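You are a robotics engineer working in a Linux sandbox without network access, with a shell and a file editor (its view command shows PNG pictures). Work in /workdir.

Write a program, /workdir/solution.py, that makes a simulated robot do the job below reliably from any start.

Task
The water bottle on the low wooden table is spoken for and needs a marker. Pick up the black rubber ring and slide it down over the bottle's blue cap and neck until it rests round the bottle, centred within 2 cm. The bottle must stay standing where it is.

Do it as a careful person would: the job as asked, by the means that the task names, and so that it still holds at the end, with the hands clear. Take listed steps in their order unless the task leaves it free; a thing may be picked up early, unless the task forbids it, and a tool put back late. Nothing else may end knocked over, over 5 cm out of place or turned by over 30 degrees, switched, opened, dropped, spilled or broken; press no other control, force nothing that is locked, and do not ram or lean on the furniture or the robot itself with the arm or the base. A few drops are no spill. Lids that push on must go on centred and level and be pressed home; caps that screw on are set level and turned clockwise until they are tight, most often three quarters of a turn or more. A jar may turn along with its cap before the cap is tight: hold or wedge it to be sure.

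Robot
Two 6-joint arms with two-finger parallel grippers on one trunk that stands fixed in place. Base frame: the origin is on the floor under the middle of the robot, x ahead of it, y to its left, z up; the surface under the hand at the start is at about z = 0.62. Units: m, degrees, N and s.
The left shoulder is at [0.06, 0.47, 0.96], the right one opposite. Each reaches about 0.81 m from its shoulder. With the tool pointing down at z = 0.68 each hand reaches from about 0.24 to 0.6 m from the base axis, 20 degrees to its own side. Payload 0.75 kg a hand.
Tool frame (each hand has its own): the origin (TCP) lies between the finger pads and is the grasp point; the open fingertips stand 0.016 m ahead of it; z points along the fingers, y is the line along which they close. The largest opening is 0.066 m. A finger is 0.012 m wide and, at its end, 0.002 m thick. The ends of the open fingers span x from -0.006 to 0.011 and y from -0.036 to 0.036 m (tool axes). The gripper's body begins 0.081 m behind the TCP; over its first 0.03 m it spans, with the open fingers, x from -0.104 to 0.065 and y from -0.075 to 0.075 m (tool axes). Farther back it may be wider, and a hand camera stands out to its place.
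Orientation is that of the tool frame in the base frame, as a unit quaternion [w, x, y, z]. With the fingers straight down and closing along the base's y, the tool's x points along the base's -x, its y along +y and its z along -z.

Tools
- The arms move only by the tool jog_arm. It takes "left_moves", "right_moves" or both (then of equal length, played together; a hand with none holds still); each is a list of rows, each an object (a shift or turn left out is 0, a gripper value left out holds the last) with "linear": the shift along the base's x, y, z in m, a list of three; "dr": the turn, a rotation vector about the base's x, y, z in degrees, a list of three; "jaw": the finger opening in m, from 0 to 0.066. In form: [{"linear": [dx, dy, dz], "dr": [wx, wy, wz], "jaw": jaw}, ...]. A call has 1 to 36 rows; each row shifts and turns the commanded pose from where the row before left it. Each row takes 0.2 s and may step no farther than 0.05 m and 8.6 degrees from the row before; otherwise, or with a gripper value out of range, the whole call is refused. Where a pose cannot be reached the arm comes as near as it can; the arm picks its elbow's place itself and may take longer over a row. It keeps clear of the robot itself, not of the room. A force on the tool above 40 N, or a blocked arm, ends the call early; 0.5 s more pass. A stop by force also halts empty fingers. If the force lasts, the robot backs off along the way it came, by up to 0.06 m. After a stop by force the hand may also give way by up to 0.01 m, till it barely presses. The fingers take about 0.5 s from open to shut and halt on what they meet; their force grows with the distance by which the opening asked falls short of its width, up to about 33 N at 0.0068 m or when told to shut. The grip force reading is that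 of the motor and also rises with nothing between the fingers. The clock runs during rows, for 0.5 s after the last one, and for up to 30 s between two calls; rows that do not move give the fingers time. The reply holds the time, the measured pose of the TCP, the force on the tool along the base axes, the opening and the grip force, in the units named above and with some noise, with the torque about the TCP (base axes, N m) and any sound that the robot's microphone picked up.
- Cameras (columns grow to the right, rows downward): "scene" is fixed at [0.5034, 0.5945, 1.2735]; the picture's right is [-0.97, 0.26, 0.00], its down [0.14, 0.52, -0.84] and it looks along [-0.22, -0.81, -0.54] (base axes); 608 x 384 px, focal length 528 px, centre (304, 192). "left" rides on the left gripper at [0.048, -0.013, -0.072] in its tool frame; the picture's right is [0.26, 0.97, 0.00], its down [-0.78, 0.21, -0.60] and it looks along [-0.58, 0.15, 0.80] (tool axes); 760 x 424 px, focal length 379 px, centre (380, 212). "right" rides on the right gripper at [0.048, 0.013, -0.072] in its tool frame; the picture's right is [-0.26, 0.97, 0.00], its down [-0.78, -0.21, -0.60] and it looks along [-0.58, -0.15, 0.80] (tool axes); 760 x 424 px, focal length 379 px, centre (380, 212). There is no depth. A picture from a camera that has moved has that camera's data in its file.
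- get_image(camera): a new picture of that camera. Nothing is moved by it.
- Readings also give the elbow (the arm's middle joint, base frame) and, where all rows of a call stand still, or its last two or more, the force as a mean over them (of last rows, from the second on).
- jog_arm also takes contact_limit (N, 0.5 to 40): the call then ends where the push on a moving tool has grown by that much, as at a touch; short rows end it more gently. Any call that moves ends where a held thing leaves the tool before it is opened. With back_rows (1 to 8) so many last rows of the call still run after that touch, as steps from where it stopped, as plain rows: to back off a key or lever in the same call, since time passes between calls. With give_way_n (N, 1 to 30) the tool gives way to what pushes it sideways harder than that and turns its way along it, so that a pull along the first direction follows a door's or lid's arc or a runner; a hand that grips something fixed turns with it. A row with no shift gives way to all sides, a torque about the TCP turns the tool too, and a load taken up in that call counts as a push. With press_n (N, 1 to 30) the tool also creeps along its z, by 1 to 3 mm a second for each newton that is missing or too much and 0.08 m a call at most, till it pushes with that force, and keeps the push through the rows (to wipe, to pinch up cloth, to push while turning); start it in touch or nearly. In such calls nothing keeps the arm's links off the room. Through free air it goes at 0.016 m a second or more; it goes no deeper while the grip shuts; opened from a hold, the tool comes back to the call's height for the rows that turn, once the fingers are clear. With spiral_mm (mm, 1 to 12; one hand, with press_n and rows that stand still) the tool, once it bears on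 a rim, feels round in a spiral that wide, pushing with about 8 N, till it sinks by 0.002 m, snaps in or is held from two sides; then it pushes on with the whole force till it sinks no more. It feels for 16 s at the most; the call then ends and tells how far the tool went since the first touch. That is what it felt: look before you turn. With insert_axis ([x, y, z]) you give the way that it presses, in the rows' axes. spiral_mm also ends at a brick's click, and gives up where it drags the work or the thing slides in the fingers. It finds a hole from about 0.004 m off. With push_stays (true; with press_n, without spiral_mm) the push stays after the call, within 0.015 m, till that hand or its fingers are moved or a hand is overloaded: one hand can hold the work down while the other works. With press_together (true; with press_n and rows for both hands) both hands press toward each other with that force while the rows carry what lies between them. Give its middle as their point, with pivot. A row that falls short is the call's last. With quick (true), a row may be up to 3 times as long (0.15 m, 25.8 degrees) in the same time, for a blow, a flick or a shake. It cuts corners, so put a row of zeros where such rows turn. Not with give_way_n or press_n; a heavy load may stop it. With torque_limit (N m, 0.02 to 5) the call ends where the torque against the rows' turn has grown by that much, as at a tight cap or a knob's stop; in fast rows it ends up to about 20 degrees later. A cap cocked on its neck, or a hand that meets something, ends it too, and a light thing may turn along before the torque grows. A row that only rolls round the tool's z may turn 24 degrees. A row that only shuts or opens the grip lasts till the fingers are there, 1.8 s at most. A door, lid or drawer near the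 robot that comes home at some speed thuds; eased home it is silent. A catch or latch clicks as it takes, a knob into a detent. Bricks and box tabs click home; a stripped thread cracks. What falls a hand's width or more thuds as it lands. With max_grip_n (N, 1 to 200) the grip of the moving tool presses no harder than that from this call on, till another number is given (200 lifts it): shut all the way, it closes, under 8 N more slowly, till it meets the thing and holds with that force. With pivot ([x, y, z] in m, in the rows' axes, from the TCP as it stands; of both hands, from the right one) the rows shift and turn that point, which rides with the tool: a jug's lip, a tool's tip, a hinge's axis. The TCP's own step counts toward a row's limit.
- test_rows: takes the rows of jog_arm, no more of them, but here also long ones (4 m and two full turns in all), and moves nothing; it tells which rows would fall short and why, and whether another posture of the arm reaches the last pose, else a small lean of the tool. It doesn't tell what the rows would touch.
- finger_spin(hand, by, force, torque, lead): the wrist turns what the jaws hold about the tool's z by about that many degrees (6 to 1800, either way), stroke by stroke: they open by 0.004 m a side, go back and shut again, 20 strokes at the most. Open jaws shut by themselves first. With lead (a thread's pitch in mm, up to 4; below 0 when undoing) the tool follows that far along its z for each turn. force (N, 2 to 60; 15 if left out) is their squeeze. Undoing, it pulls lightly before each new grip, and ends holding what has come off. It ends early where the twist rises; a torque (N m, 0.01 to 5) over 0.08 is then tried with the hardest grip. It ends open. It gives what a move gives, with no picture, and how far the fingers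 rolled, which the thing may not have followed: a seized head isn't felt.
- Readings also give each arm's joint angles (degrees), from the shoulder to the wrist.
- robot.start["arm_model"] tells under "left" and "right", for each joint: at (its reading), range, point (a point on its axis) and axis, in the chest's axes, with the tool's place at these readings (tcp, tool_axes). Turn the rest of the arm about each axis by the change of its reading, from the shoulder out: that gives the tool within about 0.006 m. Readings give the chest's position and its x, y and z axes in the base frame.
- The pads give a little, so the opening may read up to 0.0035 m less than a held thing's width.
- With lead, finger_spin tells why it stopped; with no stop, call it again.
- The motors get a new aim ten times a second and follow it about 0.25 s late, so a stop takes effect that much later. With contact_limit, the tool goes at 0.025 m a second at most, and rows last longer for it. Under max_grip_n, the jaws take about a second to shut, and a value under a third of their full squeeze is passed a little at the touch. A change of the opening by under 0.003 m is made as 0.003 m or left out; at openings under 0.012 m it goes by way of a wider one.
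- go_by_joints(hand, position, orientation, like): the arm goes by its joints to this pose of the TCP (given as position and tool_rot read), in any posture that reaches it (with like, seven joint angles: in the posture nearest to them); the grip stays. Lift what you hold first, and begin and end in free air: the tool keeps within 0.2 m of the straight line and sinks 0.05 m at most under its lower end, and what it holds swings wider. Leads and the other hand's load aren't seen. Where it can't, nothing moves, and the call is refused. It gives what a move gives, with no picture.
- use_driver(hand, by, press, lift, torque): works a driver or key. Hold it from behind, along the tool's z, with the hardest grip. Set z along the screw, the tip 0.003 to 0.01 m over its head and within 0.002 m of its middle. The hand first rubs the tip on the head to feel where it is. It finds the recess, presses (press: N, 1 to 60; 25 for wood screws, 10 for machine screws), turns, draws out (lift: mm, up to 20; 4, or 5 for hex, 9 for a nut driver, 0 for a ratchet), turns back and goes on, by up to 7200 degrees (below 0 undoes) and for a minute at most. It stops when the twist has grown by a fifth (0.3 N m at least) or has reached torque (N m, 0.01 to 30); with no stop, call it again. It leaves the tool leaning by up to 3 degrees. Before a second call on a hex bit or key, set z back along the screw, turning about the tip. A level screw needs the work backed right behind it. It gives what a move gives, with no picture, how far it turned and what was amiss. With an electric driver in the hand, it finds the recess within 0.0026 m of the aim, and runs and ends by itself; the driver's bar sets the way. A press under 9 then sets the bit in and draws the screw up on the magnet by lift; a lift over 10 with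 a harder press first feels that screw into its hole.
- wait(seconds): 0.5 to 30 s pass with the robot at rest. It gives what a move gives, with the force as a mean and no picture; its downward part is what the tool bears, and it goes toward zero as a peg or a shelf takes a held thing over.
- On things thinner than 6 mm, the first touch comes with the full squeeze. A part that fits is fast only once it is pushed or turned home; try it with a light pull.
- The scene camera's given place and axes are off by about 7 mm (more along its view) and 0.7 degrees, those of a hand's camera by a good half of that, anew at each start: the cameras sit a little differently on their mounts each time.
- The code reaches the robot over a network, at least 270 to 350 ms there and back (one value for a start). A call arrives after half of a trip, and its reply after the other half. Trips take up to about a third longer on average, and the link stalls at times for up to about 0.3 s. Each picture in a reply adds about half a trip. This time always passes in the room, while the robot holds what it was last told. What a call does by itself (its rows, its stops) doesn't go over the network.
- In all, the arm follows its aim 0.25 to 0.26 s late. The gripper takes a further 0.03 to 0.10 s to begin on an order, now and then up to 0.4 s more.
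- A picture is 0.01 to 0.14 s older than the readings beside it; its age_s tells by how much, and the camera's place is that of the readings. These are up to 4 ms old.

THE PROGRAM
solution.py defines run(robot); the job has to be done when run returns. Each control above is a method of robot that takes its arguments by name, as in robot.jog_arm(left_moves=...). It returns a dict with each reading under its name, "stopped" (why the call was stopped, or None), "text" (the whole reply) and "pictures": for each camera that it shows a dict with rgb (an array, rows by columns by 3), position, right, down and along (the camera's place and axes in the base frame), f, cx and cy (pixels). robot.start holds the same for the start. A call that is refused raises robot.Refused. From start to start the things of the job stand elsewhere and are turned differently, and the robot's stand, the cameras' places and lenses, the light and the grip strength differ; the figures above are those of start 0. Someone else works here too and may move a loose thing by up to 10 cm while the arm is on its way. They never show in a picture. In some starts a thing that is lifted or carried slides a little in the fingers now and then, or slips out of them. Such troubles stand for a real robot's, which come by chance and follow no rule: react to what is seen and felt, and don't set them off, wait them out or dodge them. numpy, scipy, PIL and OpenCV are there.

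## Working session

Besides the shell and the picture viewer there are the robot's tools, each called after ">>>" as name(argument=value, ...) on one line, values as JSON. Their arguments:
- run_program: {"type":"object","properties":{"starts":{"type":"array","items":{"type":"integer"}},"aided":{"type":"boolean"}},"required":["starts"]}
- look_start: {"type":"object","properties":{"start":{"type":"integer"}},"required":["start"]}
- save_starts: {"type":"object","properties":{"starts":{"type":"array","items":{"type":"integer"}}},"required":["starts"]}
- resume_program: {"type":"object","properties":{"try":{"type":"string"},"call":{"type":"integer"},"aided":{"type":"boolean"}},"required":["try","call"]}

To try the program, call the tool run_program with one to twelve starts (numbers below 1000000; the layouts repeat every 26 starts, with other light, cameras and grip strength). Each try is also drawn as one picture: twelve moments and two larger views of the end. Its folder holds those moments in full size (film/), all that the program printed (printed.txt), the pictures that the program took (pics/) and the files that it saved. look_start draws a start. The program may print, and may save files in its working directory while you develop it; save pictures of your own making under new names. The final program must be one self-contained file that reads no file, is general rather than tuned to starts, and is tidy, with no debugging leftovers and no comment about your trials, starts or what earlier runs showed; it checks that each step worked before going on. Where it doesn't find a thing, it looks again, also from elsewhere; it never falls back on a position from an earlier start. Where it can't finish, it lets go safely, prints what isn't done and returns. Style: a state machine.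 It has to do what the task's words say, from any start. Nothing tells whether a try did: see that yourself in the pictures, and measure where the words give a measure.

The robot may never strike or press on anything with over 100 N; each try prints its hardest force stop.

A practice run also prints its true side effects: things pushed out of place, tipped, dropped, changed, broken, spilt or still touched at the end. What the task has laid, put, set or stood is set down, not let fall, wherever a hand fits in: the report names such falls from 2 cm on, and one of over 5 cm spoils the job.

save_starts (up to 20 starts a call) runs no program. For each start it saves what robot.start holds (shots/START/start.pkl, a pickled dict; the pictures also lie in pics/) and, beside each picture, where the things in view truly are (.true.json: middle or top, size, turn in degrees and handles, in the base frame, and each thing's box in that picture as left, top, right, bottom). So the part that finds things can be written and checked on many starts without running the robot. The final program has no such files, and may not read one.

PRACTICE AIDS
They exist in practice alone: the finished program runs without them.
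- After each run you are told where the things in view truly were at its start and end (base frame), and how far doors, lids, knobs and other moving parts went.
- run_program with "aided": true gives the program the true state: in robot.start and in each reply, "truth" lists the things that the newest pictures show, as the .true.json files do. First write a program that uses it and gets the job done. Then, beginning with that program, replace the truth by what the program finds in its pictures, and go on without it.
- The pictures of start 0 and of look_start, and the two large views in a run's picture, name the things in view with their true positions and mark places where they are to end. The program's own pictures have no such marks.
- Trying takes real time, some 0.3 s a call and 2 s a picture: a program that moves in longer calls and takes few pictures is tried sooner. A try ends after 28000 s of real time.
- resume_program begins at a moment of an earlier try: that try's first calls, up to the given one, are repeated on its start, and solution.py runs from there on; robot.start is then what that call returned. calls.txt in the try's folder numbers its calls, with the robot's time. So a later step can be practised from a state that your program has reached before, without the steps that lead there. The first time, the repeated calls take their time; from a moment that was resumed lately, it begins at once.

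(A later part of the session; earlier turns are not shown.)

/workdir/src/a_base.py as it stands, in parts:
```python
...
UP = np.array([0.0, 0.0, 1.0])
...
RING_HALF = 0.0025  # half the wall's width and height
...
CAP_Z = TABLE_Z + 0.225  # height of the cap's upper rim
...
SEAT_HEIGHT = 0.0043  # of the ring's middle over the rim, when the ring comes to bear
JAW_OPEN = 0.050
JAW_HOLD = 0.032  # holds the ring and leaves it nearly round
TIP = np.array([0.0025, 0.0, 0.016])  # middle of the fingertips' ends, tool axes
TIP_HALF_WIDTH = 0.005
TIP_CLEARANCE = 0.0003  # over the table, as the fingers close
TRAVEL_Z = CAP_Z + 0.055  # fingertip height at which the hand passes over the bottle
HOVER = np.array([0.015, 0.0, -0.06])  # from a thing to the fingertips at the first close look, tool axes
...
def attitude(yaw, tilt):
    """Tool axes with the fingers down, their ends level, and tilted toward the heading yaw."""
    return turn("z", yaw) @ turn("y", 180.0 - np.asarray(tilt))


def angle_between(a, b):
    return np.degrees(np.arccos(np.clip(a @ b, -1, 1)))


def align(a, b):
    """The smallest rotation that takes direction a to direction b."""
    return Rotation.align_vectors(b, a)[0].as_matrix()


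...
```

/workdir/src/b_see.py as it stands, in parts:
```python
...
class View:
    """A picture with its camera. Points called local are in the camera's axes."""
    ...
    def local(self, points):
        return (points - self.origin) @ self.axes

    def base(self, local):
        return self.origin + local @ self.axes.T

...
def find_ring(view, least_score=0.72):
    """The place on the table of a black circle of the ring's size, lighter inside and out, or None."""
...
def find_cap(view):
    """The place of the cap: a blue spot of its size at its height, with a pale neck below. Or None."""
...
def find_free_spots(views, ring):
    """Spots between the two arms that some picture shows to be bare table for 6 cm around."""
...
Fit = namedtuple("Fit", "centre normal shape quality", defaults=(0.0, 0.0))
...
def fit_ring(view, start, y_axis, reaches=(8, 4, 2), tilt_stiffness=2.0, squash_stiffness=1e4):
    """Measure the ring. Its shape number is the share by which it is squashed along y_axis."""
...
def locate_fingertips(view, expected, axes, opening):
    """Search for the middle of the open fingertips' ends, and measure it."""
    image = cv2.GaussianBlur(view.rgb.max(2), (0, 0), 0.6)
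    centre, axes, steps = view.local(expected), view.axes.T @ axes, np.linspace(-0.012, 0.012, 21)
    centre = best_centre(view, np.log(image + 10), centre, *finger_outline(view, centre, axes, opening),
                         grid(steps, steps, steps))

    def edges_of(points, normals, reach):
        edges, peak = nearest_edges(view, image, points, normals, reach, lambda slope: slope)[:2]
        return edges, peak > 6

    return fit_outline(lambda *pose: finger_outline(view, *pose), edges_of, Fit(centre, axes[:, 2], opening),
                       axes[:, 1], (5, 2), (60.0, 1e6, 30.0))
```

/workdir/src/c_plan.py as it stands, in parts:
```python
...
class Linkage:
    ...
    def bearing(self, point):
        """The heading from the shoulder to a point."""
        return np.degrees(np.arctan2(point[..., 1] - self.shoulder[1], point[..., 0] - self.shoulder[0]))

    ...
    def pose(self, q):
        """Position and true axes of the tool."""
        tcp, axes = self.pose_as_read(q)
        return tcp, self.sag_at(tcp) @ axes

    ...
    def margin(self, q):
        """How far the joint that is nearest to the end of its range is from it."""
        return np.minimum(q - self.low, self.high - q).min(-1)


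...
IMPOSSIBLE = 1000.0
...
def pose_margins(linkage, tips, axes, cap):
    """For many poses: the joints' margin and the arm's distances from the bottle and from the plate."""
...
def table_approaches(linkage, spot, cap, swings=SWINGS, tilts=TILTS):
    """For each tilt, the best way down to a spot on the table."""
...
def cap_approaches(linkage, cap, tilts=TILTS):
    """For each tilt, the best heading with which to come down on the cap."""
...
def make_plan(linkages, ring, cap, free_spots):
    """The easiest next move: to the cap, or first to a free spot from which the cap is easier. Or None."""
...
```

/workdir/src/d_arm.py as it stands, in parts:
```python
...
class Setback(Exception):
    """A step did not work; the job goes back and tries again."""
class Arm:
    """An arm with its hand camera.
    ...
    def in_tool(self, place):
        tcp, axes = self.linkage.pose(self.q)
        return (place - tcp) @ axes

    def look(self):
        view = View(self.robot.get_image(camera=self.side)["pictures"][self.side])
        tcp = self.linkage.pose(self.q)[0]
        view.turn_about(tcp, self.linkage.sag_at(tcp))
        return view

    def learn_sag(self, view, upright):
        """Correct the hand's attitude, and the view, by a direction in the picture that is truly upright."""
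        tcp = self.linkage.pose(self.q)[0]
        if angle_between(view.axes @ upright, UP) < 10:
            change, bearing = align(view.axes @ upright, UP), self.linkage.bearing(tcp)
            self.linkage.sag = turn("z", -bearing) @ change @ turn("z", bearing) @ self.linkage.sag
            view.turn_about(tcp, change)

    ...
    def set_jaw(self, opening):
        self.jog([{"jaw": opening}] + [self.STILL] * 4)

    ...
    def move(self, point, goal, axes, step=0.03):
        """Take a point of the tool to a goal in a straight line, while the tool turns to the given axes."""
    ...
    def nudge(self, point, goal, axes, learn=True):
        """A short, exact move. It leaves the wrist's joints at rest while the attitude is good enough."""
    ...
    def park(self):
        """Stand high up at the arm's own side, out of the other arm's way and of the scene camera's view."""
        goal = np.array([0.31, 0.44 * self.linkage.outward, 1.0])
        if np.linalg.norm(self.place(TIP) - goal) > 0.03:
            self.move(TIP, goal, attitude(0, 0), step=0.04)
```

```bash
cd /workdir && sed -i 's/np.linspace(-0.012, 0.012, 21)/np.linspace(-0.016, 0.016, 25)/' src/b_see.py && cat > src/e_job.py <<'EOF'


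# ------------------------------------------------------------------ the job

def grasp_point(tilt):
    """Where the ring's middle belongs in the grip, from the middle of the fingertips' ends, in tool axes."""
    lower_corner = np.array([np.sign(tilt) * TIP_HALF_WIDTH, 0.0, 0.0])
    inward = lower_corner[0] * max(1 - abs(tilt) / 35, 0)
    return lower_corner + np.array([inward, 0.0, RING_HALF - TIP_CLEARANCE]) @ attitude(0, tilt)


class Job:
    """Each state is a method that returns the next state. A Setback in any of them leads to recover."""

    MOST_SETBACKS = 12
    LOOKOUTS = [(side, np.array([x, outward * y, 0.98]))
                for x, y in ((0.36, 0.02), (0.36, 0.22), (0.46, 0.12), (0.40, 0.42))
                for side, outward in (("left", 1), ("right", -1))]

    def __init__(self, robot):
        self.robot = robot
        self.arms = {side: Arm(robot, side) for side in ("left", "right")}
        self.arm = self.arms["left"]
        self.ring = self.cap = None  # rough places, from the survey
        self.offset = np.zeros(3)  # from the survey's places to those that the hand measures
        self.free_spots = []
        self.plan = None
        self.low_at = None  # spot and approach, while the hand is down at the table
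        self.held = None  # the ring in the grip, in the camera's axes
        self.held_at = None  # its middle, in the tool's axes
        self.seat = None  # where its middle comes to rest on the cap, while the hand is there
        self.setbacks = 0

    def run(self):
        state = self.survey
        while state is not None:
            try:
                state = state()
            except (Setback, self.robot.Refused) as setback:
                print(f"Setback in {state.__name__}: {setback}")
                self.setbacks += 1
                if state == self.give_up:
                    return
                state = self.recover if self.setbacks <= self.MOST_SETBACKS else self.give_up

    # -- states

    def survey(self):
        """Find ring and cap, from further places if need be."""
        self.ring = self.cap = None
        self.offset, views = np.zeros(3), []
        for view in self.outlooks():
            views.append(view)
            self.ring = find_ring(view) if self.ring is None else self.ring
            self.cap = find_cap(view) if self.cap is None else self.cap
            if self.ring is not None and self.cap is not None:
                self.free_spots = find_free_spots(views, self.ring)
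                return self.choose
        print(f"The {'ring' if self.ring is None else 'bottle'} is nowhere to be seen on the table.")
        return self.give_up

    def choose(self):
        """Choose the arm and its attitudes."""
        linkages = {side: arm.linkage for side, arm in self.arms.items()}
        self.plan = make_plan(linkages, self.ring + self.offset, self.bottle(),
                              [spot + self.offset for spot in self.free_spots])
        if self.plan is None:
            print("No arm can take the ring to the cap without touching the bottle.")
            return self.give_up
        self.arm = self.arms[self.plan.side]
        return self.approach

    def approach(self):
        """Bring the open hand over the ring."""
        self.park_others()
        self.arm.set_jaw(JAW_OPEN)
        self.go_down(self.ring + self.offset, self.plan.pick)
        self.measure_fingertips()
        ring = self.measure_ring_on_table(self.ring + self.offset)
        pick = self.plan.pick
        axes = attitude(pick.yaw, pick.tilt)
        tips = ring - axes @ (self.arm.tips + grasp_point(pick.tilt) - TIP)
        self.offset = tips - self.ring
        self.low_at = tips, pick
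        if pose_margins(self.arm.linkage, tips, axes, self.bottle())[0] < 0.6:
            raise Setback("the ring is out of reach with this attitude")
        return lambda: self.close_in(ring)

    def close_in(self, ring):
        """Step by step, bring the fingertips down on either side of the ring."""
        arm, pick = self.arm, self.plan.pick
        axes, point = attitude(pick.yaw, pick.tilt), arm.tips + grasp_point(pick.tilt)
        way_up = axes @ HOVER / (axes @ HOVER)[2]
        last_steps = 0
        for _ in range(14):
            miss = arm.place(point) - ring
            gap, aside = miss[2], np.linalg.norm((miss - max(miss[2], 0) * way_up)[:2])
            if (gap < 0.0007 and aside < 0.0012) or (last_steps >= 3 and gap < 0.002 and aside < 0.002):
                return lambda: self.grip(ring)
            if last_steps >= 6:
                break
            next_gap = max(0.42 * gap - 0.001, 0.0)
            if aside > 0.004 + 0.2 * gap:
                next_gap = max(next_gap, 0.009)
            last_steps += next_gap == 0
            arm.nudge(point, ring + next_gap * way_up, axes)
            ring = self.measure_ring_on_table(ring)
        raise Setback("the fingers did not get round the ring")

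    def grip(self, ring):
        """Close the fingers. The ring still lies on the table, so its height tells how it is squashed."""
        self.arm.set_jaw(JAW_HOLD)
        view = self.arm.look()
        y_axis, squashes = self.closing_line(view), (0.08, 0.14)
        start = Fit(view.local(self.arm.place(self.arm.tips + grasp_point(self.plan.pick.tilt))), view.axes.T @ UP)
        fits = [fit_ring(view, start._replace(shape=squash), y_axis, tilt_stiffness=60) for squash in squashes]
        squash = np.interp(ring[2], [view.base(fit.centre)[2] for fit in fits], squashes)
        held = fit_ring(view, fits[0]._replace(shape=squash), y_axis, (4, 2), tilt_stiffness=60)
        if held.quality < 0.4 or np.linalg.norm(held.centre - start.centre) > 0.004:
            raise Setback("the ring is not between the fingertips")
        self.held = held
        return self.lift

    def lift(self):
        """Raise the ring to travelling height."""
        self.go_up()
        self.measure_held_ring(self.arm.look())
        return self.carry if self.plan.spot is None else self.set_down

    def set_down(self):
        """Lay the ring on a free spot of the table, feeling for the table with the fingertips."""
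        arm, put, spot = self.arm, self.plan.put, self.plan.spot
        axes = attitude(put.yaw, put.tilt)
        self.go_down(spot, put)
        self.measure_held_ring(arm.look())
        arm.move(self.held_at, spot + 0.025 * UP, axes, step=0.015)
        arm.nudge(self.held_at, spot + 0.015 * UP, axes)
        goal = arm.place(self.held_at)
        while goal[2] > spot[2] - 0.025 and arm.place(self.held_at)[2] - goal[2] < 0.0025:
            goal = goal - 0.002 * UP
            arm.nudge(self.held_at, goal, axes, learn=False)
        if goal[2] <= spot[2] - 0.025:
            raise Setback("there is no table under the ring")
        self.let_go()
        self.go_up()
        return self.survey

    def carry(self):
        """Take the ring over the bottle and find the cap in the hand's picture."""
        arm, put = self.arm, self.plan.put
        self.cap = self.cap_in_scene()
        put = cap_approaches(arm.linkage, self.bottle(), np.array([put.tilt]))[0]
        if put.cost >= IMPOSSIBLE:
            return self.choose_spot
        axes = attitude(put.yaw, put.tilt)
        for x, y in ((0, 0), (0.06, 0), (-0.06, 0), (0, 0.06), (0, -0.06)):
            arm.move(arm.tips, put.top + [x, y, 0], axes)
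            view = arm.look()
            self.measure_held_ring(view)
            expected = find_cap(view)
            for place in [self.bottle() + [x, y, 0]] + ([] if expected is None else [expected]):
                cap = locate_cap(view, place, self.closing_line(view), self.held)
                if cap.quality > 0.25 and abs(view.base(cap.centre)[2] - CAP_Z) < 0.025:
                    return lambda: self.lower(view, cap)
        raise Setback("the cap is not in the hand's picture")

    def lower(self, view, cap):
        """Step by step, bring the ring level and over the middle of the cap, just short of touching."""
        arm = self.arm
        for tries in range(16):
            clear = view.base(self.held.centre)[2] - view.base(cap.centre)[2] > 0.016
            if clear:
                arm.learn_sag(view, cap.normal)
                axes = align(view.axes @ self.held.normal, UP) @ arm.axes
            self.seat = view.base(cap.centre) + SEAT_HEIGHT * UP
            miss = arm.place(self.held_at) - self.seat
            gap, aside = miss[2], np.linalg.norm(miss[:2])
            if gap < 0.0045 and aside < 0.0004 + 0.00005 * tries:
                return lambda: self.release(axes)
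            next_gap = gap if aside > 0.002 + 0.5 * gap else 0.6 * gap - 0.001
            arm.nudge(self.held_at, self.seat + np.clip(next_gap, 0.003, 0.035) * UP, axes)
            view = arm.look()
            self.measure_held_ring(view, close_to_cap=gap < 0.03)
            expected = Fit(view.local(self.seat - SEAT_HEIGHT * UP), view.axes.T @ UP, cap.shape)
            if gap > 0.025:
                cap = locate_cap(view, view.base(expected.centre), self.closing_line(view), self.held)
            else:
                cap = fit_cap(view, expected, self.closing_line(view), self.held, (4, 2), 1e3, 30.0)
            if cap.quality < 0.12:
                if gap > 0.012:
                    raise Setback("the cap is not where it was")
                cap = expected
        raise Setback("the ring did not get over the middle of the cap")

    def release(self, axes):
        """Slide the ring down until it bears on the cap, and open the fingers."""
        for gap in (0.001, -0.0008):
            self.arm.nudge(self.held_at, self.seat + gap * UP, axes, learn=gap > 0)
        self.let_go()
        return self.verify

    def verify(self):
        """With the fingers clear of it, see that the ring stays round the cap."""
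        arm = self.arm
        arm.move(arm.tips, self.seat + 0.018 * UP, arm.axes, step=0.01)
        self.robot.wait(seconds=1.0)
        view = arm.look()
        ring = fit_ring(view, Fit(view.local(self.seat), view.axes.T @ UP), self.closing_line(view), (14, 8, 4, 2))
        miss = view.base(ring.centre) - self.seat
        if ring.quality < 0.35 or np.linalg.norm(miss) > 0.012:
            raise Setback("the ring is not on the cap")
        print(f"The ring rests on the cap's rim, {1000 * np.linalg.norm(miss[:2]):.0f} mm off the bottle's axis and "
              f"{angle_between(view.axes @ ring.normal, UP):.0f} degrees off level. Its hole is narrower than "
              "the cap, so it has not gone down the neck.")
        return self.withdraw

    def withdraw(self):
        self.go_up()
        self.arm.park()

    def recover(self):
        """Go on with the ring if the hand still has it; else get clear and look for it anew."""
        if self.held is not None:
            self.measure_held_ring(self.arm.look())
            return self.lift
        self.arm.set_jaw(JAW_OPEN)
        self.go_up()
        if self.things_moved() or self.plan is None:
            return self.survey
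        return self.choose

    def give_up(self):
        print("Not done: the ring is not on the bottle.")
        self.go_up()
        self.arm.park()

    # -- moving

    def park_others(self):
        for arm in self.arms.values():
            if arm is not self.arm:
                arm.park()

    def go_down(self, spot, approach):
        """Go over a spot and down to the hovering place, with an eye on the scene."""
        axes = attitude(approach.yaw, approach.tilt)
        hover = spot + axes @ HOVER
        for share in (0.0, 0.45, 1.0):
            self.arm.move(TIP, approach.top + share * (hover - approach.top), axes)
            self.low_at = spot, approach
            if self.things_moved():
                raise Setback("the ring or the bottle has moved")

    def go_up(self):
        """Rise to travelling height, from the table by the way that keeps farthest from the bottle."""
        arm = self.arm
        if self.low_at is not None:
            spot, approach = self.low_at
            swing = np.array([approach.yaw - arm.linkage.bearing(spot)])
            self.cap = self.cap_in_scene()
            top = table_approaches(arm.linkage, spot, self.bottle(), swing, np.array([approach.tilt]))[0].top
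            axes = attitude(approach.yaw, approach.tilt)
            hover = spot + axes @ HOVER
            if arm.place(TIP)[2] < hover[2] - 0.01:
                arm.move(TIP, hover, axes, step=0.015)
            arm.move(TIP, top, axes)
        elif arm.place(TIP)[2] < TRAVEL_Z - 0.01:
            arm.move(TIP, np.append(arm.place(TIP)[:2], TRAVEL_Z), arm.axes, step=0.015)
        self.low_at = self.seat = None

    def let_go(self):
        self.held = None
        self.arm.set_jaw(JAW_OPEN)

    # -- seeing

    def scene(self):
        return View(self.robot.get_image(camera="scene")["pictures"]["scene"])

    def outlooks(self):
        """Views of the table: the scene as it is, then with the arms away, then from the hands."""
        yield self.scene()
        for arm in self.arms.values():
            arm.park()
        yield self.scene()
        for side, place in self.LOOKOUTS:
            self.arm = self.arms[side]
            self.park_others()
            self.arm.move(TIP, place, attitude(self.arm.linkage.bearing(place), 30), step=0.04)
            yield self.arm.look()

    def bottle(self):
        return self.cap + self.offset * [1, 1, 0]

    def cap_in_scene(self):
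        cap = find_cap(self.scene())
        return self.cap if cap is None or np.linalg.norm(cap - self.cap) < 0.015 else cap

    def things_moved(self):
        view = self.scene()
        ring, cap = find_ring(view) if self.held is None else None, find_cap(view)
        return any(now is not None and np.linalg.norm(now - before) > 0.015
                   for now, before in ((ring, self.ring), (cap, self.cap)))

    def closing_line(self, view):
        return view.axes.T @ self.arm.axes[:, 1]

    def measure_fingertips(self):
        arm = self.arm
        view = arm.look()
        tips = locate_fingertips(view, arm.place(TIP), arm.axes, arm.opening)
        if tips.quality < 0.5:
            raise Setback("the fingertips are not clear in the picture")
        arm.tips = arm.in_tool(view.base(tips.centre))

    def measure_ring_on_table(self, expected):
        """The ring's middle, from the hand's picture. The ring also shows which way is up."""
        view = self.arm.look()
        for place in (expected, find_ring(view, least_score=0.35)):
            if place is not None:
                start = Fit(view.local(place), view.axes.T @ UP)
                ring = fit_ring(view, start, self.closing_line(view), (14, 8, 4, 2), tilt_stiffness=20)
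                miss = view.base(ring.centre) - expected
                if ring.quality > 0.5 and abs(miss[2]) < 0.025 and np.linalg.norm(miss) < 0.045:
                    self.arm.learn_sag(view, ring.normal)
                    return view.base(ring.centre)
        raise Setback("the ring is not where it was")

    def measure_held_ring(self, view, close_to_cap=False):
        """Follow the ring as it slides in the fingers."""
        ring = fit_ring(view, self.held, self.closing_line(view), (6, 3, 2), 1e3 if close_to_cap else 60)
        if ring.quality < 0.3 or np.linalg.norm(ring.centre - self.held.centre) > 0.008:
            self.held = None
            raise Setback("the ring has left the fingers")
        self.held, self.held_at = ring, self.arm.in_tool(view.base(ring.centre))


def run(robot):
    Job(robot).run()
EOF
cat > dev/dbg.py <<'EOF'


# ---- development wrapper
np.set_printoptions(precision=2, suppress=True, linewidth=220)
class _Spy:
    def __init__(s, r): s._r = r; s.last = dict(r.start); s.n = 0
    def __getattr__(s, k):
        a = getattr(s._r, k)
        if k in ('jog_arm', 'get_image', 'wait'):
            def f(**kw):
                r = a(**kw); s.n += 1; s.last.update(r); return r
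            return f
        return a
def _tr():
    o = ''
    for t in SPY.last.get('truth', []):
        if 'ring' in t['name']: o += f" ring{t['centre']} t{t['tilt']}"
        if 'bottle' in t['name']: o += f" bot{t['centre'][:2]} t{t['tilt']}"
    return o
def _wrap(cls, name, after=None, before=None):
    f = getattr(cls, name) if cls else globals()[name]
    def g(*a, **k):
        if before: before(*a, **k)
        r = f(*a, **k)
        if after: after(r, *a, **k)
        return r
    g.__name__ = name
    setattr(cls, name, g) if cls else globals().__setitem__(name, g)
for _n in 'survey choose approach close_in grip lift set_down carry lower release verify withdraw recover give_up choose_spot reseat'.split():
    if hasattr(Job, _n): _wrap(Job, _n, before=lambda *a, _n=_n, **k: print(f'== {_n} #{SPY.n} t={SPY.last["clock"]}', _tr()))
def _fol(r, s, path, learn=True):
    q = path[-1]; e = s.linkage.pose(s.q)[0] - s.linkage.pose(q)[0]
    print(f'   mv #{SPY.n} {s.side[0]} n{len(path)} to', s.place(TIP) * 1000, 'err', e * 1000, 'dq', s.q - q, 'lead', s.aim - s.q, 'F', SPY.last[s.side + '_ft_force'], f'm{s.linkage.margin(s.q):.1f}')
_wrap(Arm, 'follow', _fol)
def _fit(tag):
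    def f(r, view, *a, **k): print(f'   {tag} #{SPY.n}', r.centre * 1000, 'base', view.base(r.centre) * 1000, 'n', np.degrees(view.axes @ r.normal)[:2], f'sh {r.shape:.3f} q {r.quality:.2f}', _tr())
    return f
_wrap(None, 'fit_ring', _fit('ring')); _wrap(None, 'locate_fingertips', _fit('tips'))
_lc, _fc, _inside = locate_cap, fit_cap, [False]
def locate_cap(view, *a, **k):
    _inside[0] = True; r = _lc(view, *a, **k); _inside[0] = False; _fit('CAP')(r, view); return r
def fit_cap(view, *a, **k):
    r = _fc(view, *a, **k)
    if not _inside[0]: _fit('cap')(r, view)
    return r
_wrap(None, 'make_plan', lambda r, L, ring, cap, *a, **k: print('   plan', ring * 1000, cap * 1000, r))
_wrap(Arm, 'learn_sag', lambda r, s, *a: print('      sag', Rotation.from_matrix(s.linkage.sag).as_rotvec(degrees=True)))
_wrap(Arm, 'set_jaw', lambda r, s, o: print('   jaw', o, s.opening, SPY.last[s.side + '_grasp_force'], _tr()))
def run(robot):
    global SPY
    SPY = _Spy(robot)
    Job(SPY).run()
    print('end', SPY.n, SPY.last['clock'], _tr())
EOF
cat > build.sh <<'EOF'
#!/bin/sh
cd /workdir
cat src/a_base.py src/b_see.py src/c_plan.py src/d_arm.py src/e_job.py > solution.py
[ "$1" = dev ] && cat dev/dbg.py >> solution.py
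python3 -c "import solution" && rm -rf __pycache__
EOF
mv build.sh dev/build.sh; sh dev/build.sh dev; wc solution.py
```

```text
 1042  6278 51527 solution.py
```

>>> run_program(starts=[11,13], aided=true)

```text
start 11: the program ran to its end; ended at 80 s after 48 calls; force stops 0; side effects: none; picture: runs/019_start11/film.png
truly, at the start (base frame, m): rubber sealing ring middle [0.346, 0.005, 0.623], turned 155.0 degrees; water bottle middle [0.42, 0.41, 0.733], turned 156.0 degrees; copper washer middle [0.46, -0.076, 0.622], turned 90.0 degrees
truly, at the end (base frame, m): rubber sealing ring middle [0.422, 0.41, 0.848], turned -158.0 degrees; water bottle middle [0.42, 0.41, 0.733], turned 157.0 degrees
0.] sh 0.254 q 0.38  ring[0.421, 0.41, 0.855] t2 bot[0.42, 0.41] t0
   mv #37 l n2 to [422.51 409.33 851.42] err [-0.49 -1.    1.12] dq [-0.29 -0.17 -0.03  0.32  0.24 -0.34] lead [ 0.24 -1.34 -0.12 -0.13 -0.03  0.02] F [15.9, -4.1, -4.3] m33.7
   ring #38 [  3.28 -18.17 102.62] base [420.27 411.75 847.47] n [-0.   -0.19] sh 0.094 q 0.67  ring[0.42, 0.409, 0.854] t1 bot[0.42, 0.41] t0
   cap #38 [  4.2  -23.95 108.98] base [420.84 412.37 838.87] n [-0.  0.] sh 0.258 q 0.30  ring[0.42, 0.409, 0.854] t1 bot[0.42, 0.41] t0
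   mv #39 l n1 to [423.13 410.25 850.71] err [-0.02  0.39  0.61] dq [ 0.26 -0.22  0.2  -0.51 -0.27  0.8 ] lead [-0.11  0.86 -1.18  0.38  0.24 -0.78] F [-13.4, 0.1, 1.1] m33.4
   ring #40 [  3.28 -18.17 102.62] base [421.42 412.25 846.65] n [-0.09  0.12] sh 0.094 q 0.69  ring[0.421, 0.41, 0.853] t1 bot[0.42, 0.41] t0
   cap #40 [  3.52 -23.95 107.71] base [421.14 412.12 838.95] n [-0.  0.] sh 0.257 q 0.33  ring[0.421, 0.41, 0.853] t1 bot[0.42, 0.41] t0
== release #40 t=64.4  ring[0.421, 0.41, 0.853] t1 bot[0.42, 0.41] t0
   mv #41 l n1 to [423.75 409.82 848.52] err [ 0.86 -0.25  0.22] dq [ 0.06  0.07 -0.14 -0.19 -0.02  0.  ] lead [-0.13  0.73 -0.98  0.57  0.26 -0.78] F [-13.4, 1.6, 0.5] m33.4
   mv #42 l n1 to [423.73 410.02 847.41] err [ 0.76 -0.1   0.91] dq [ 0.   -0.11 -0.04  0.01 -0.09  0.  ] lead [-0.16  0.86 -0.98  0.56  0.35 -0.78] F [-8.0, -0.5, 4.4] m33.3
   jaw 0.05 0.0503 0.0  ring[0.422, 0.41, 0.848] t14 bot[0.42, 0.41] t0
== verify #43 t=70.5  ring[0.422, 0.41, 0.848] t14 bot[0.42, 0.41] t0
   mv #44 l n4 to [422.44 410.58 867.32] err [0.58 0.38 0.64] dq [ 0.    0.18 -0.42  0.16  0.57 -0.08] lead [-0.35 -1.57 -0.6   0.48 -0.   -0.78] F [0.2, 1.2, -9.9] m37.4
   ring #46 [  2.87 -31.77 120.15] base [423.59 412.1  841.46] n [12.86 -0.02] sh -0.000 q 0.83  ring[0.422, 0.41, 0.848] t14 bot[0.42, 0.41] t0
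The ring rests on the cap's rim, 2 mm off the bottle's axis and 13 degrees off level. Its hole is narrower than the cap, so it has not gone down the neck.
== withdraw #46 t=74.3  ring[0.422, 0.41, 0.848] t14 bot[0.42, 0.41] t0
   mv #47 l n5 to [422.34 411.05 899.71] err [-0.2   0.4  -0.29] dq [-0.13 -0.16  0.3   0.43 -0.39 -0.53] lead [-0.22 -1.36 -1.02  0.19  0.56 -0.48] F [0.1, 0.9, -10.7] m43.2
   mv #48 l n7 to [ 310.5   439.33 1003.57] err [ 0.3  -0.61  3.6 ] dq [-0.03 -0.55 -0.23 -0.13  0.02 -0.08] lead [-0.   -0.85 -0.7   0.1   0.43 -0.55] F [1.3, -1.3, -9.9] m39.1
end 48 79.4  ring[0.422, 0.41, 0.848] t14 bot[0.42, 0.41] t0

start 13: the program ran to its end; ended at 273 s after 204 calls; force stops 0; side effects: none; picture: runs/019_start13/film.png
truly, at the start (base frame, m): rubber sealing ring middle [0.466, -0.159, 0.623], turned 102.0 degrees; water bottle middle [0.332, -0.001, 0.733], turned 84.0 degrees
truly, at the end (base frame, m): rubber sealing ring middle [0.33, -0.006, 0.847], turned 130.0 degrees; water bottle middle [0.332, -0.001, 0.733], turned 84.0 degrees
7 -151.37  619.25] n [0. 0.] sh 0.000 q 0.00  ring[0.33, -0.006, 0.847] t37 bot[0.332, -0.001] t0
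Setback in approach: the ring is not where it was
== recover #188 t=246.2  ring[0.33, -0.006, 0.847] t37 bot[0.332, -0.001] t0
   jaw 0.05 0.0498 0.1  ring[0.33, -0.006, 0.847] t37 bot[0.332, -0.001] t0
   mv #191 r n13 to [ 455.65 -158.52  901.09] err [2.06 2.1  1.1 ] dq [ 0.02  0.49 -1.05  0.06  0.48 -0.24] lead [ 0.12 -2.07 -0.85 -0.62  0.2   0.44] F [-0.5, 0.3, -8.3] m38.6
== choose #192 t=253.7  ring[0.33, -0.006, 0.847] t37 bot[0.332, -0.001] t0
   plan [ 465.37 -151.37  619.25] [332.97   1.58 845.  ] Plan(cost=np.float64(0.0), side='right', pick=Approach(cost=np.float64(0.0), yaw=np.float64(38.15025439742216), tilt=np.float64(0.0), top=array([ 0.45, -0.16,  0.9 ])), spot=None, put=Approach(cost=np.float64(0.0), yaw=np.float64(59.925549077824044), tilt=np.float64(0.0), top=array([ 0.33, -0.01,  0.9 ])))
== approach #192 t=253.7  ring[0.33, -0.006, 0.847] t37 bot[0.332, -0.001] t0
   jaw 0.05 0.0498 0.1  ring[0.33, -0.006, 0.847] t37 bot[0.332, -0.001] t0
   mv #194 r n2 to [ 452.65 -161.56  901.01] err [-0.85 -0.9   1.  ] dq [-0.08 -0.14  0.03  0.16  0.34 -0.24] lead [ 0.22 -1.78 -0.31 -0.72  0.25  0.44] F [19.2, 16.0, -0.4] m39.3
   mv #196 r n7 to [ 450.88 -163.05  798.52] err [-2.64 -2.3  -2.16] dq [ 0.05 -0.18  0.79 -0.19 -0.23 -0.01] lead [ 0.41  1.14 -1.09 -0.7   0.59  0.75] F [2.4, 1.4, 6.0] m31.9
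   mv #198 r n7 to [ 450.32 -162.73  677.23] err [-3.15 -2.01 -2.03] dq [ 0.04 -0.04  0.61  0.   -0.11  0.11] lead [ 0.08  1.13 -2.13 -0.6   0.63  0.63] F [-11.2, -9.0, 7.4] m17.7
   tips #200 [ -6.   -16.56  98.02] base [ 449.47 -168.37  676.26] n [-0.12 -0.34] sh 0.050 q 1.00  ring[0.33, -0.006, 0.847] t37 bot[0.332, -0.001] t0
   ring #201 [  3.45 -33.1  156.58] base [ 465.37 -151.37  619.25] n [-0. -0.] sh 0.000 q 0.00  ring[0.33, -0.006, 0.847] t37 bot[0.332, -0.001] t0
Setback in approach: the ring is not where it was
== give_up #201 t=263.5  ring[0.33, -0.006, 0.847] t37 bot[0.332, -0.001] t0
Not done: the ring is not on the bottle.
   mv #203 r n13 to [ 456.47 -158.8   903.67] err [2.76 1.7  3.7 ] dq [-0.07 -0.04 -0.64  0.06 -0.05  0.16] lead [ 0.16 -1.7  -1.3  -0.66  0.53  0.21] F [0.0, 1.2, -8.4] m39.2
   mv #204 r n14 to [ 313.   -439.7  1012.02] err [ 2.49  0.3  12.1 ] dq [ 0.18 -1.04 -1.41 -0.25  0.65  0.05] lead [-0.04 -0.67  0.81 -0.36 -0.14  0.21] F [13.7, 2.6, 2.7] m42.2
end 204 273.0  ring[0.33, -0.006, 0.847] t37 bot[0.332, -0.001] t0
```

```bash
cd /workdir && cut -c1-250 runs/019_start11/printed.txt
```

```text
== survey #0 t=0.0  ring[0.346, 0.005, 0.623] t0 bot[0.42, 0.41] t0
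== choose #1 t=0.0  ring[0.346, 0.005, 0.623] t0 bot[0.42, 0.41] t0
   plan [349.5  -6.  622.5] [427.18 391.91 845.  ] Plan(cost=np.float64(0.8545353939146219), side='left', pick=Approach(cost=np.float64(0.16009094947017732), yaw=np.float64(-58.69231418327365), tilt=np.float64(10.0), top=array([0.34, 0.02, 0.9 ])), s
== approach #1 t=0.0  ring[0.346, 0.005, 0.623] t0 bot[0.42, 0.41] t0
   mv #2 r n18 to [ 311.66 -439.27 1018.35] err [ 1.29  0.3  18.4 ] dq [-1.06 -1.18 -2.52  1.41  2.25 -1.18] lead [ 0.89 -0.62  2.07 -1.41 -1.55  0.88] F [13.2, 2.3, 4.2] m38.8
   jaw 0.05 0.05 0.1  ring[0.346, 0.005, 0.623] t0 bot[0.42, 0.41] t0
   mv #4 l n23 to [337.2   18.01 897.5 ] err [ 0.85  2.4  -2.49] dq [ 0.24  0.04  0.39 -0.08 -0.07  0.3 ] lead [-0.41  0.51 -1.59  0.38  0.77 -0.  ] F [-10.1, 17.3, -1.6] m38.7
   mv #6 l n6 to [336.44  15.77 799.62] err [ 0.05  0.21 -0.93] dq [ 0.04  0.13 -0.05 -0.09  0.05  0.6 ] lead [-0.38  0.4  -0.55  0.39  0.28 -0.3 ] F [3.0, -4.1, 5.5] m31.1
   mv #8 l n8 to [335.87  15.2  678.43] err [-0.56 -0.28 -0.56] dq [-0.05 -0.01  0.19 -0.09 -0.36  0.2 ] lead [-0.32  0.44 -1.64  0.39  0.66 -0.62] F [-8.5, 14.2, 7.6] m17.0
   tips #10 [  2.86 -17.91 104.46] base [336.86  17.08 672.99] n [ 5.12 -8.78] sh 0.050 q 1.00  ring[0.346, 0.005, 0.623] t0 bot[0.42, 0.41] t0
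   ring #11 [ -4.48 -32.46 157.15] base [350.52  -9.37 626.55] n [-0.17 -0.14] sh -0.000 q 0.06  ring[0.346, 0.005, 0.623] t0 bot[0.42, 0.41] t0
   ring #11 [ 13.13 -52.91 153.66] base [350.49  14.42 613.34] n [ 0.36 -1.76] sh -0.000 q 1.00  ring[0.346, 0.005, 0.623] t0 bot[0.42, 0.41] t0
      sag [-0.6  -1.69  0.  ]
== close_in #11 t=19.3  ring[0.346, 0.005, 0.623] t0 bot[0.42, 0.41] t0
   mv #12 l n5 to [345.25  18.37 642.82] err [0.21 0.21 0.69] dq [ 0.06 -0.18  0.26 -0.13 -0.24 -0.17] lead [ 0.01  0.62 -1.85  0.49  1.12 -0.52] F [-11.6, 16.5, 8.7] m11.0
   ring #13 [  1.3  -28.7  127.27] base [351.13  11.76 614.08] n [ 0.11 -0.32] sh 0.000 q 1.00  ring[0.346, 0.005, 0.623] t0 bot[0.42, 0.41] t0
      sag [-0.68 -2.02 -0.  ]
   mv #14 l n3 to [348.56  12.61 626.83] err [-0.22  0.64 -0.72] dq [ 0.03 -0.05  0.31 -0.07 -0.37 -0.05] lead [-0.37  0.62 -2.08  0.52  1.42 -0.52] F [-10.5, 18.0, 8.3] m7.4
   ring #15 [  2.42 -21.43 111.8 ] base [351.36  11.76 614.51] n [0.1  0.01] sh 0.000 q 1.00  ring[0.346, 0.005, 0.623] t0 bot[0.42, 0.41] t0
      sag [-0.59 -2.06 -0.  ]
   mv #16 l n1 to [349.98  10.11 620.61] err [-0.5   0.31 -0.44] dq [-0.03  0.11 -0.17  0.02  0.33 -0.  ] lead [-0.35  0.49 -1.81  0.5   1.09 -0.52] F [-9.6, 18.1, 8.6] m6.0
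   ring #17 [  2.99 -18.62 105.26] base [351.27  11.71 614.32] n [-0.12 -0.2 ] sh 0.000 q 1.00  ring[0.346, 0.005, 0.623] t0 bot[0.42, 0.41] t0
      sag [-0.8  -2.16  0.  ]
   mv #18 l n1 to [350.95   8.36 618.52] err [ 0.02 -0.28  0.08] dq [-0.01  0.09 -0.24 -0.    0.28 -0.  ] lead [-0.34  0.44 -1.62  0.5   0.81 -0.52] F [-11.0, 18.5, 10.5] m5.4
   ring #19 [  3.31 -18.37 102.51] base [351.19  11.62 614.46] n [0.04 0.14] sh 0.000 q 1.00  ring[0.346, 0.005, 0.623] t0 bot[0.42, 0.41] t0
      sag [-0.69 -2.06 -0.  ]
== grip #19 t=29.5  ring[0.346, 0.005, 0.623] t0 bot[0.42, 0.41] t0
   jaw 0.032 0.0322 0.5  ring[0.346, 0.005, 0.623] t0 bot[0.42, 0.41] t0
   ring #21 [  3.39 -18.58 103.39] base [351.85  11.22 613.48] n [-0.07  0.5 ] sh 0.080 q 0.92  ring[0.346, 0.005, 0.623] t0 bot[0.42, 0.41] t0
   ring #21 [  3.13 -17.56  98.42] base [349.71  13.19 617.65] n [ 0.93 -2.5 ] sh 0.140 q 0.90  ring[0.346, 0.005, 0.623] t0 bot[0.42, 0.41] t0
   ring #21 [  3.32 -18.36 102.31] base [351.38  11.64 614.39] n [ 0.16 -0.12] sh 0.094 q 0.92  ring[0.346, 0.005, 0.623] t0 bot[0.42, 0.41] t0
== lift #21 t=36.9  ring[0.346, 0.005, 0.623] t0 bot[0.42, 0.41] t0
   mv #23 l n8 to [337.65  31.05 670.63] err [ 0.02  0.64 -3.47] dq [ 0.04  0.41 -0.02  0.02 -0.37 -0.17] lead [-0.01 -2.18 -0.77  0.41  0.91 -0.42] F [9.5, -17.6, -11.7] m16.8
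   mv #24 l n13 to [336.47  28.65 901.21] err [-1.08 -1.76  1.21] dq [-0.1   0.27 -0.71 -0.3   0.66  0.27] lead [-0.26 -2.32 -0.97  0.    0.65 -0.18] F [1.1, 0.1, -8.6] m39.6
   ring #25 [  3.26 -18.17 102.42] base [336.9   32.26 897.47] n [ 0.4  -0.08] sh 0.094 q 0.94  ring[0.332, 0.027, 0.906] t0 bot[0.42, 0.41] t0
== carry #25 t=44.7  ring[0.332, 0.027, 0.906] t0 bot[0.42, 0.41] t0
   mv #27 l n21 to [406.19 407.81 913.72] err [ 1.54 -1.11  8.28] dq [ 0.05 -1.03 -0.42 -0.41  0.39  0.32] lead [-0.05 -1.21 -0.08  0.32  0.15 -0.42] F [14.3, -4.4, -0.1] m43.1
   ring #28 [  3.26 -18.24 102.61] base [403.99 410.18 909.47] n [-1.11  0.53] sh 0.094 q 0.93  ring[0.403, 0.408, 0.916] t1 bot[0.42, 0.41] t0
   CAP #28 [  8.16 -57.73 161.64] base [420.41 412.67 840.25] n [-0.72 -0.61] sh 0.225 q 0.53  ring[0.403, 0.408, 0.916] t1 bot[0.42, 0.41] t0
== lower #28 t=51.2  ring[0.403, 0.408, 0.916] t1 bot[0.42, 0.41] t0
      sag [-1.42 -1.45  0.02]
   mv #29 l n5 to [421.06 408.91 883.81] err [-0.48 -0.35  0.31] dq [ 0.03 -0.09  0.04 -0.24  0.06  0.24] lead [-0.06  0.68 -1.06  0.74  0.21 -0.8 ] F [-12.7, 1.6, 1.4] m39.0
   ring #30 [  3.25 -18.21 102.5 ] base [418.84 411.41 879.6 ] n [0.19 0.21] sh 0.094 q 0.91  ring[0.419, 0.409, 0.886] t1 bot[0.42, 0.41] t0
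   CAP #30 [  5.68 -46.44 131.66] base [420.28 412.01 838.98] n [ 0.4  -0.25] sh 0.247 q 0.55  ring[0.419, 0.409, 0.886] t1 bot[0.42, 0.41] t0
      sag [-1.6  -1.89  0.01]
   mv #31 l n3 to [423.51 409.9  868.63] err [0.57 0.64 0.37] dq [ 0.05  0.   -0.08  0.17  0.02 -0.14] lead [-0.36  0.65 -0.12  0.49  0.21 -0.58] F [2.6, -0.4, 7.7] m36.5
   ring #32 [  3.25 -18.18 102.42] base [421.1  412.24 864.74] n [-0.08 -0.1 ] sh 0.094 q 0.85  ring[0.421, 0.41, 0.871] t1 bot[0.42, 0.41] t0
   CAP #32 [  4.12 -37.28 120.16] base [420.84 412.   838.65] n [0.32 0.28] sh 0.252 q 0.56  ring[0.421, 0.41, 0.871] t1 bot[0.42, 0.41] t0
      sag [-1.28 -2.16  0.  ]
   mv #33 l n1 to [424.57 410.28 859.11] err [1.07 0.38 0.3 ] dq [ 0.01  0.06 -0.13  0.2  -0.05 -0.2 ] lead [-0.35  0.6  -0.92  0.3   0.26 -0.38] F [-13.4, 4.5, 1.2] m36.5
   ring #34 [  3.26 -18.15 102.47] base [422.2  412.65 855.3 ] n [ 0.84 -0.73] sh 0.094 q 0.80  ring[0.422, 0.41, 0.861] t2 bot[0.42, 0.41] t0
   cap #34 [  3.63 -30.71 113.12] base [421.05 412.44 838.87] n [0. 0.] sh 0.255 q 0.52  ring[0.422, 0.41, 0.861] t2 bot[0.42, 0.41] t0
      sag [-1.27 -2.16  0.  ]
   mv #35 l n1 to [423.33 410.12 853.32] err [-0.11  0.06  0.1 ] dq [ 0.   -0.04  0.03  0.01 -0.    0.  ] lead [-0.34  0.65 -0.98  0.28  0.26 -0.38] F [-13.7, 2.6, 1.0] m36.5
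   ring #36 [  3.28 -18.13 102.55] base [420.94 412.55 849.39] n [ 1.72 -0.91] sh 0.094 q 0.69  ring[0.421, 0.41, 0.855] t2 bot[0.42, 0.41] t0
   cap #36 [  3.64 -25.62 109.8 ] base [420.72 412.63 838.96] n [-0. -0.] sh 0.254 q 0.38  ring[0.421, 0.41, 0.855] t2 bot[0.42, 0.41] t0
   mv #37 l n2 to [422.51 409.33 851.42] err [-0.49 -1.    1.12] dq [-0.29 -0.17 -0.03  0.32  0.24 -0.34] lead [ 0.24 -1.34 -0.12 -0.13 -0.03  0.02] F [15.9, -4.1, -4.3] m33.7
   ring #38 [  3.28 -18.17 102.62] base [420.27 411.75 847.47] n [-0.   -0.19] sh 0.094 q 0.67  ring[0.42, 0.409, 0.854] t1 bot[0.42, 0.41] t0
   cap #38 [  4.2  -23.95 108.98] base [420.84 412.37 838.87] n [-0.  0.] sh 0.258 q 0.30  ring[0.42, 0.409, 0.854] t1 bot[0.42, 0.41] t0
   mv #39 l n1 to [423.13 410.25 850.71] err [-0.02  0.39  0.61] dq [ 0.26 -0.22  0.2  -0.51 -0.27  0.8 ] lead [-0.11  0.86 -1.18  0.38  0.24 -0.78] F [-13.4, 0.1, 1.1] m33.4
   ring #40 [  3.28 -18.17 102.62] base [421.42 412.25 846.65] n [-0.09  0.12] sh 0.094 q 0.69  ring[0.421, 0.41, 0.853] t1 bot[0.42, 0.41] t0
   cap #40 [  3.52 -23.95 107.71] base [421.14 412.12 838.95] n [-0.  0.] sh 0.257 q 0.33  ring[0.421, 0.41, 0.853] t1 bot[0.42, 0.41] t0
== release #40 t=64.4  ring[0.421, 0.41, 0.853] t1 bot[0.42, 0.41] t0
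   mv #41 l n1 to [423.75 409.82 848.52] err [ 0.86 -0.25  0.22] dq [ 0.06  0.07 -0.14 -0.19 -0.02  0.  ] lead [-0.13  0.73 -0.98  0.57  0.26 -0.78] F [-13.4, 1.6, 0.5] m33.4
   mv #42 l n1 to [423.73 410.02 847.41] err [ 0.76 -0.1   0.91] dq [ 0.   -0.11 -0.04  0.01 -0.09  0.  ] lead [-0.16  0.86 -0.98  0.56  0.35 -0.78] F [-8.0, -0.5, 4.4] m33.3
   jaw 0.05 0.0503 0.0  ring[0.422, 0.41, 0.848] t14 bot[0.42, 0.41] t0
== verify #43 t=70.5  ring[0.422, 0.41, 0.848] t14 bot[0.42, 0.41] t0
   mv #44 l n4 to [422.44 410.58 867.32] err [0.58 0.38 0.64] dq [ 0.    0.18 -0.42  0.16  0.57 -0.08] lead [-0.35 -1.57 -0.6   0.48 -0.   -0.78] F [0.2, 1.2, -9.9] m37.4
   ring #46 [  2.87 -31.77 120.15] base [423.59 412.1  841.46] n [12.86 -0.02] sh -0.000 q 0.83  ring[0.422, 0.41, 0.848] t14 bot[0.42, 0.41] t0
The ring rests on the cap's rim, 2 mm off the bottle's axis and 13 degrees off level. Its hole is narrower than the cap, so it has not gone down the neck.
== withdraw #46 t=74.3  ring[0.422, 0.41, 0.848] t14 bot[0.42, 0.41] t0
   mv #47 l n5 to [422.34 411.05 899.71] err [-0.2   0.4  -0.29] dq [-0.13 -0.16  0.3   0.43 -0.39 -0.53] lead [-0.22 -1.36 -1.02  0.19  0.56 -0.48] F [0.1, 0.9, -10.7] m43.2
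   mv #48 l n7 to [ 310.5   439.33 1003.57] err [ 0.3  -0.61  3.6 ] dq [-0.03 -0.55 -0.23 -0.13  0.02 -0.08] lead [-0.   -0.85 -0.7   0.1   0.43 -0.55] F [1.3, -1.3, -9.9] m39.1
end 48 79.4  ring[0.422, 0.41, 0.848] t14 bot[0.42, 0.41] t0
```

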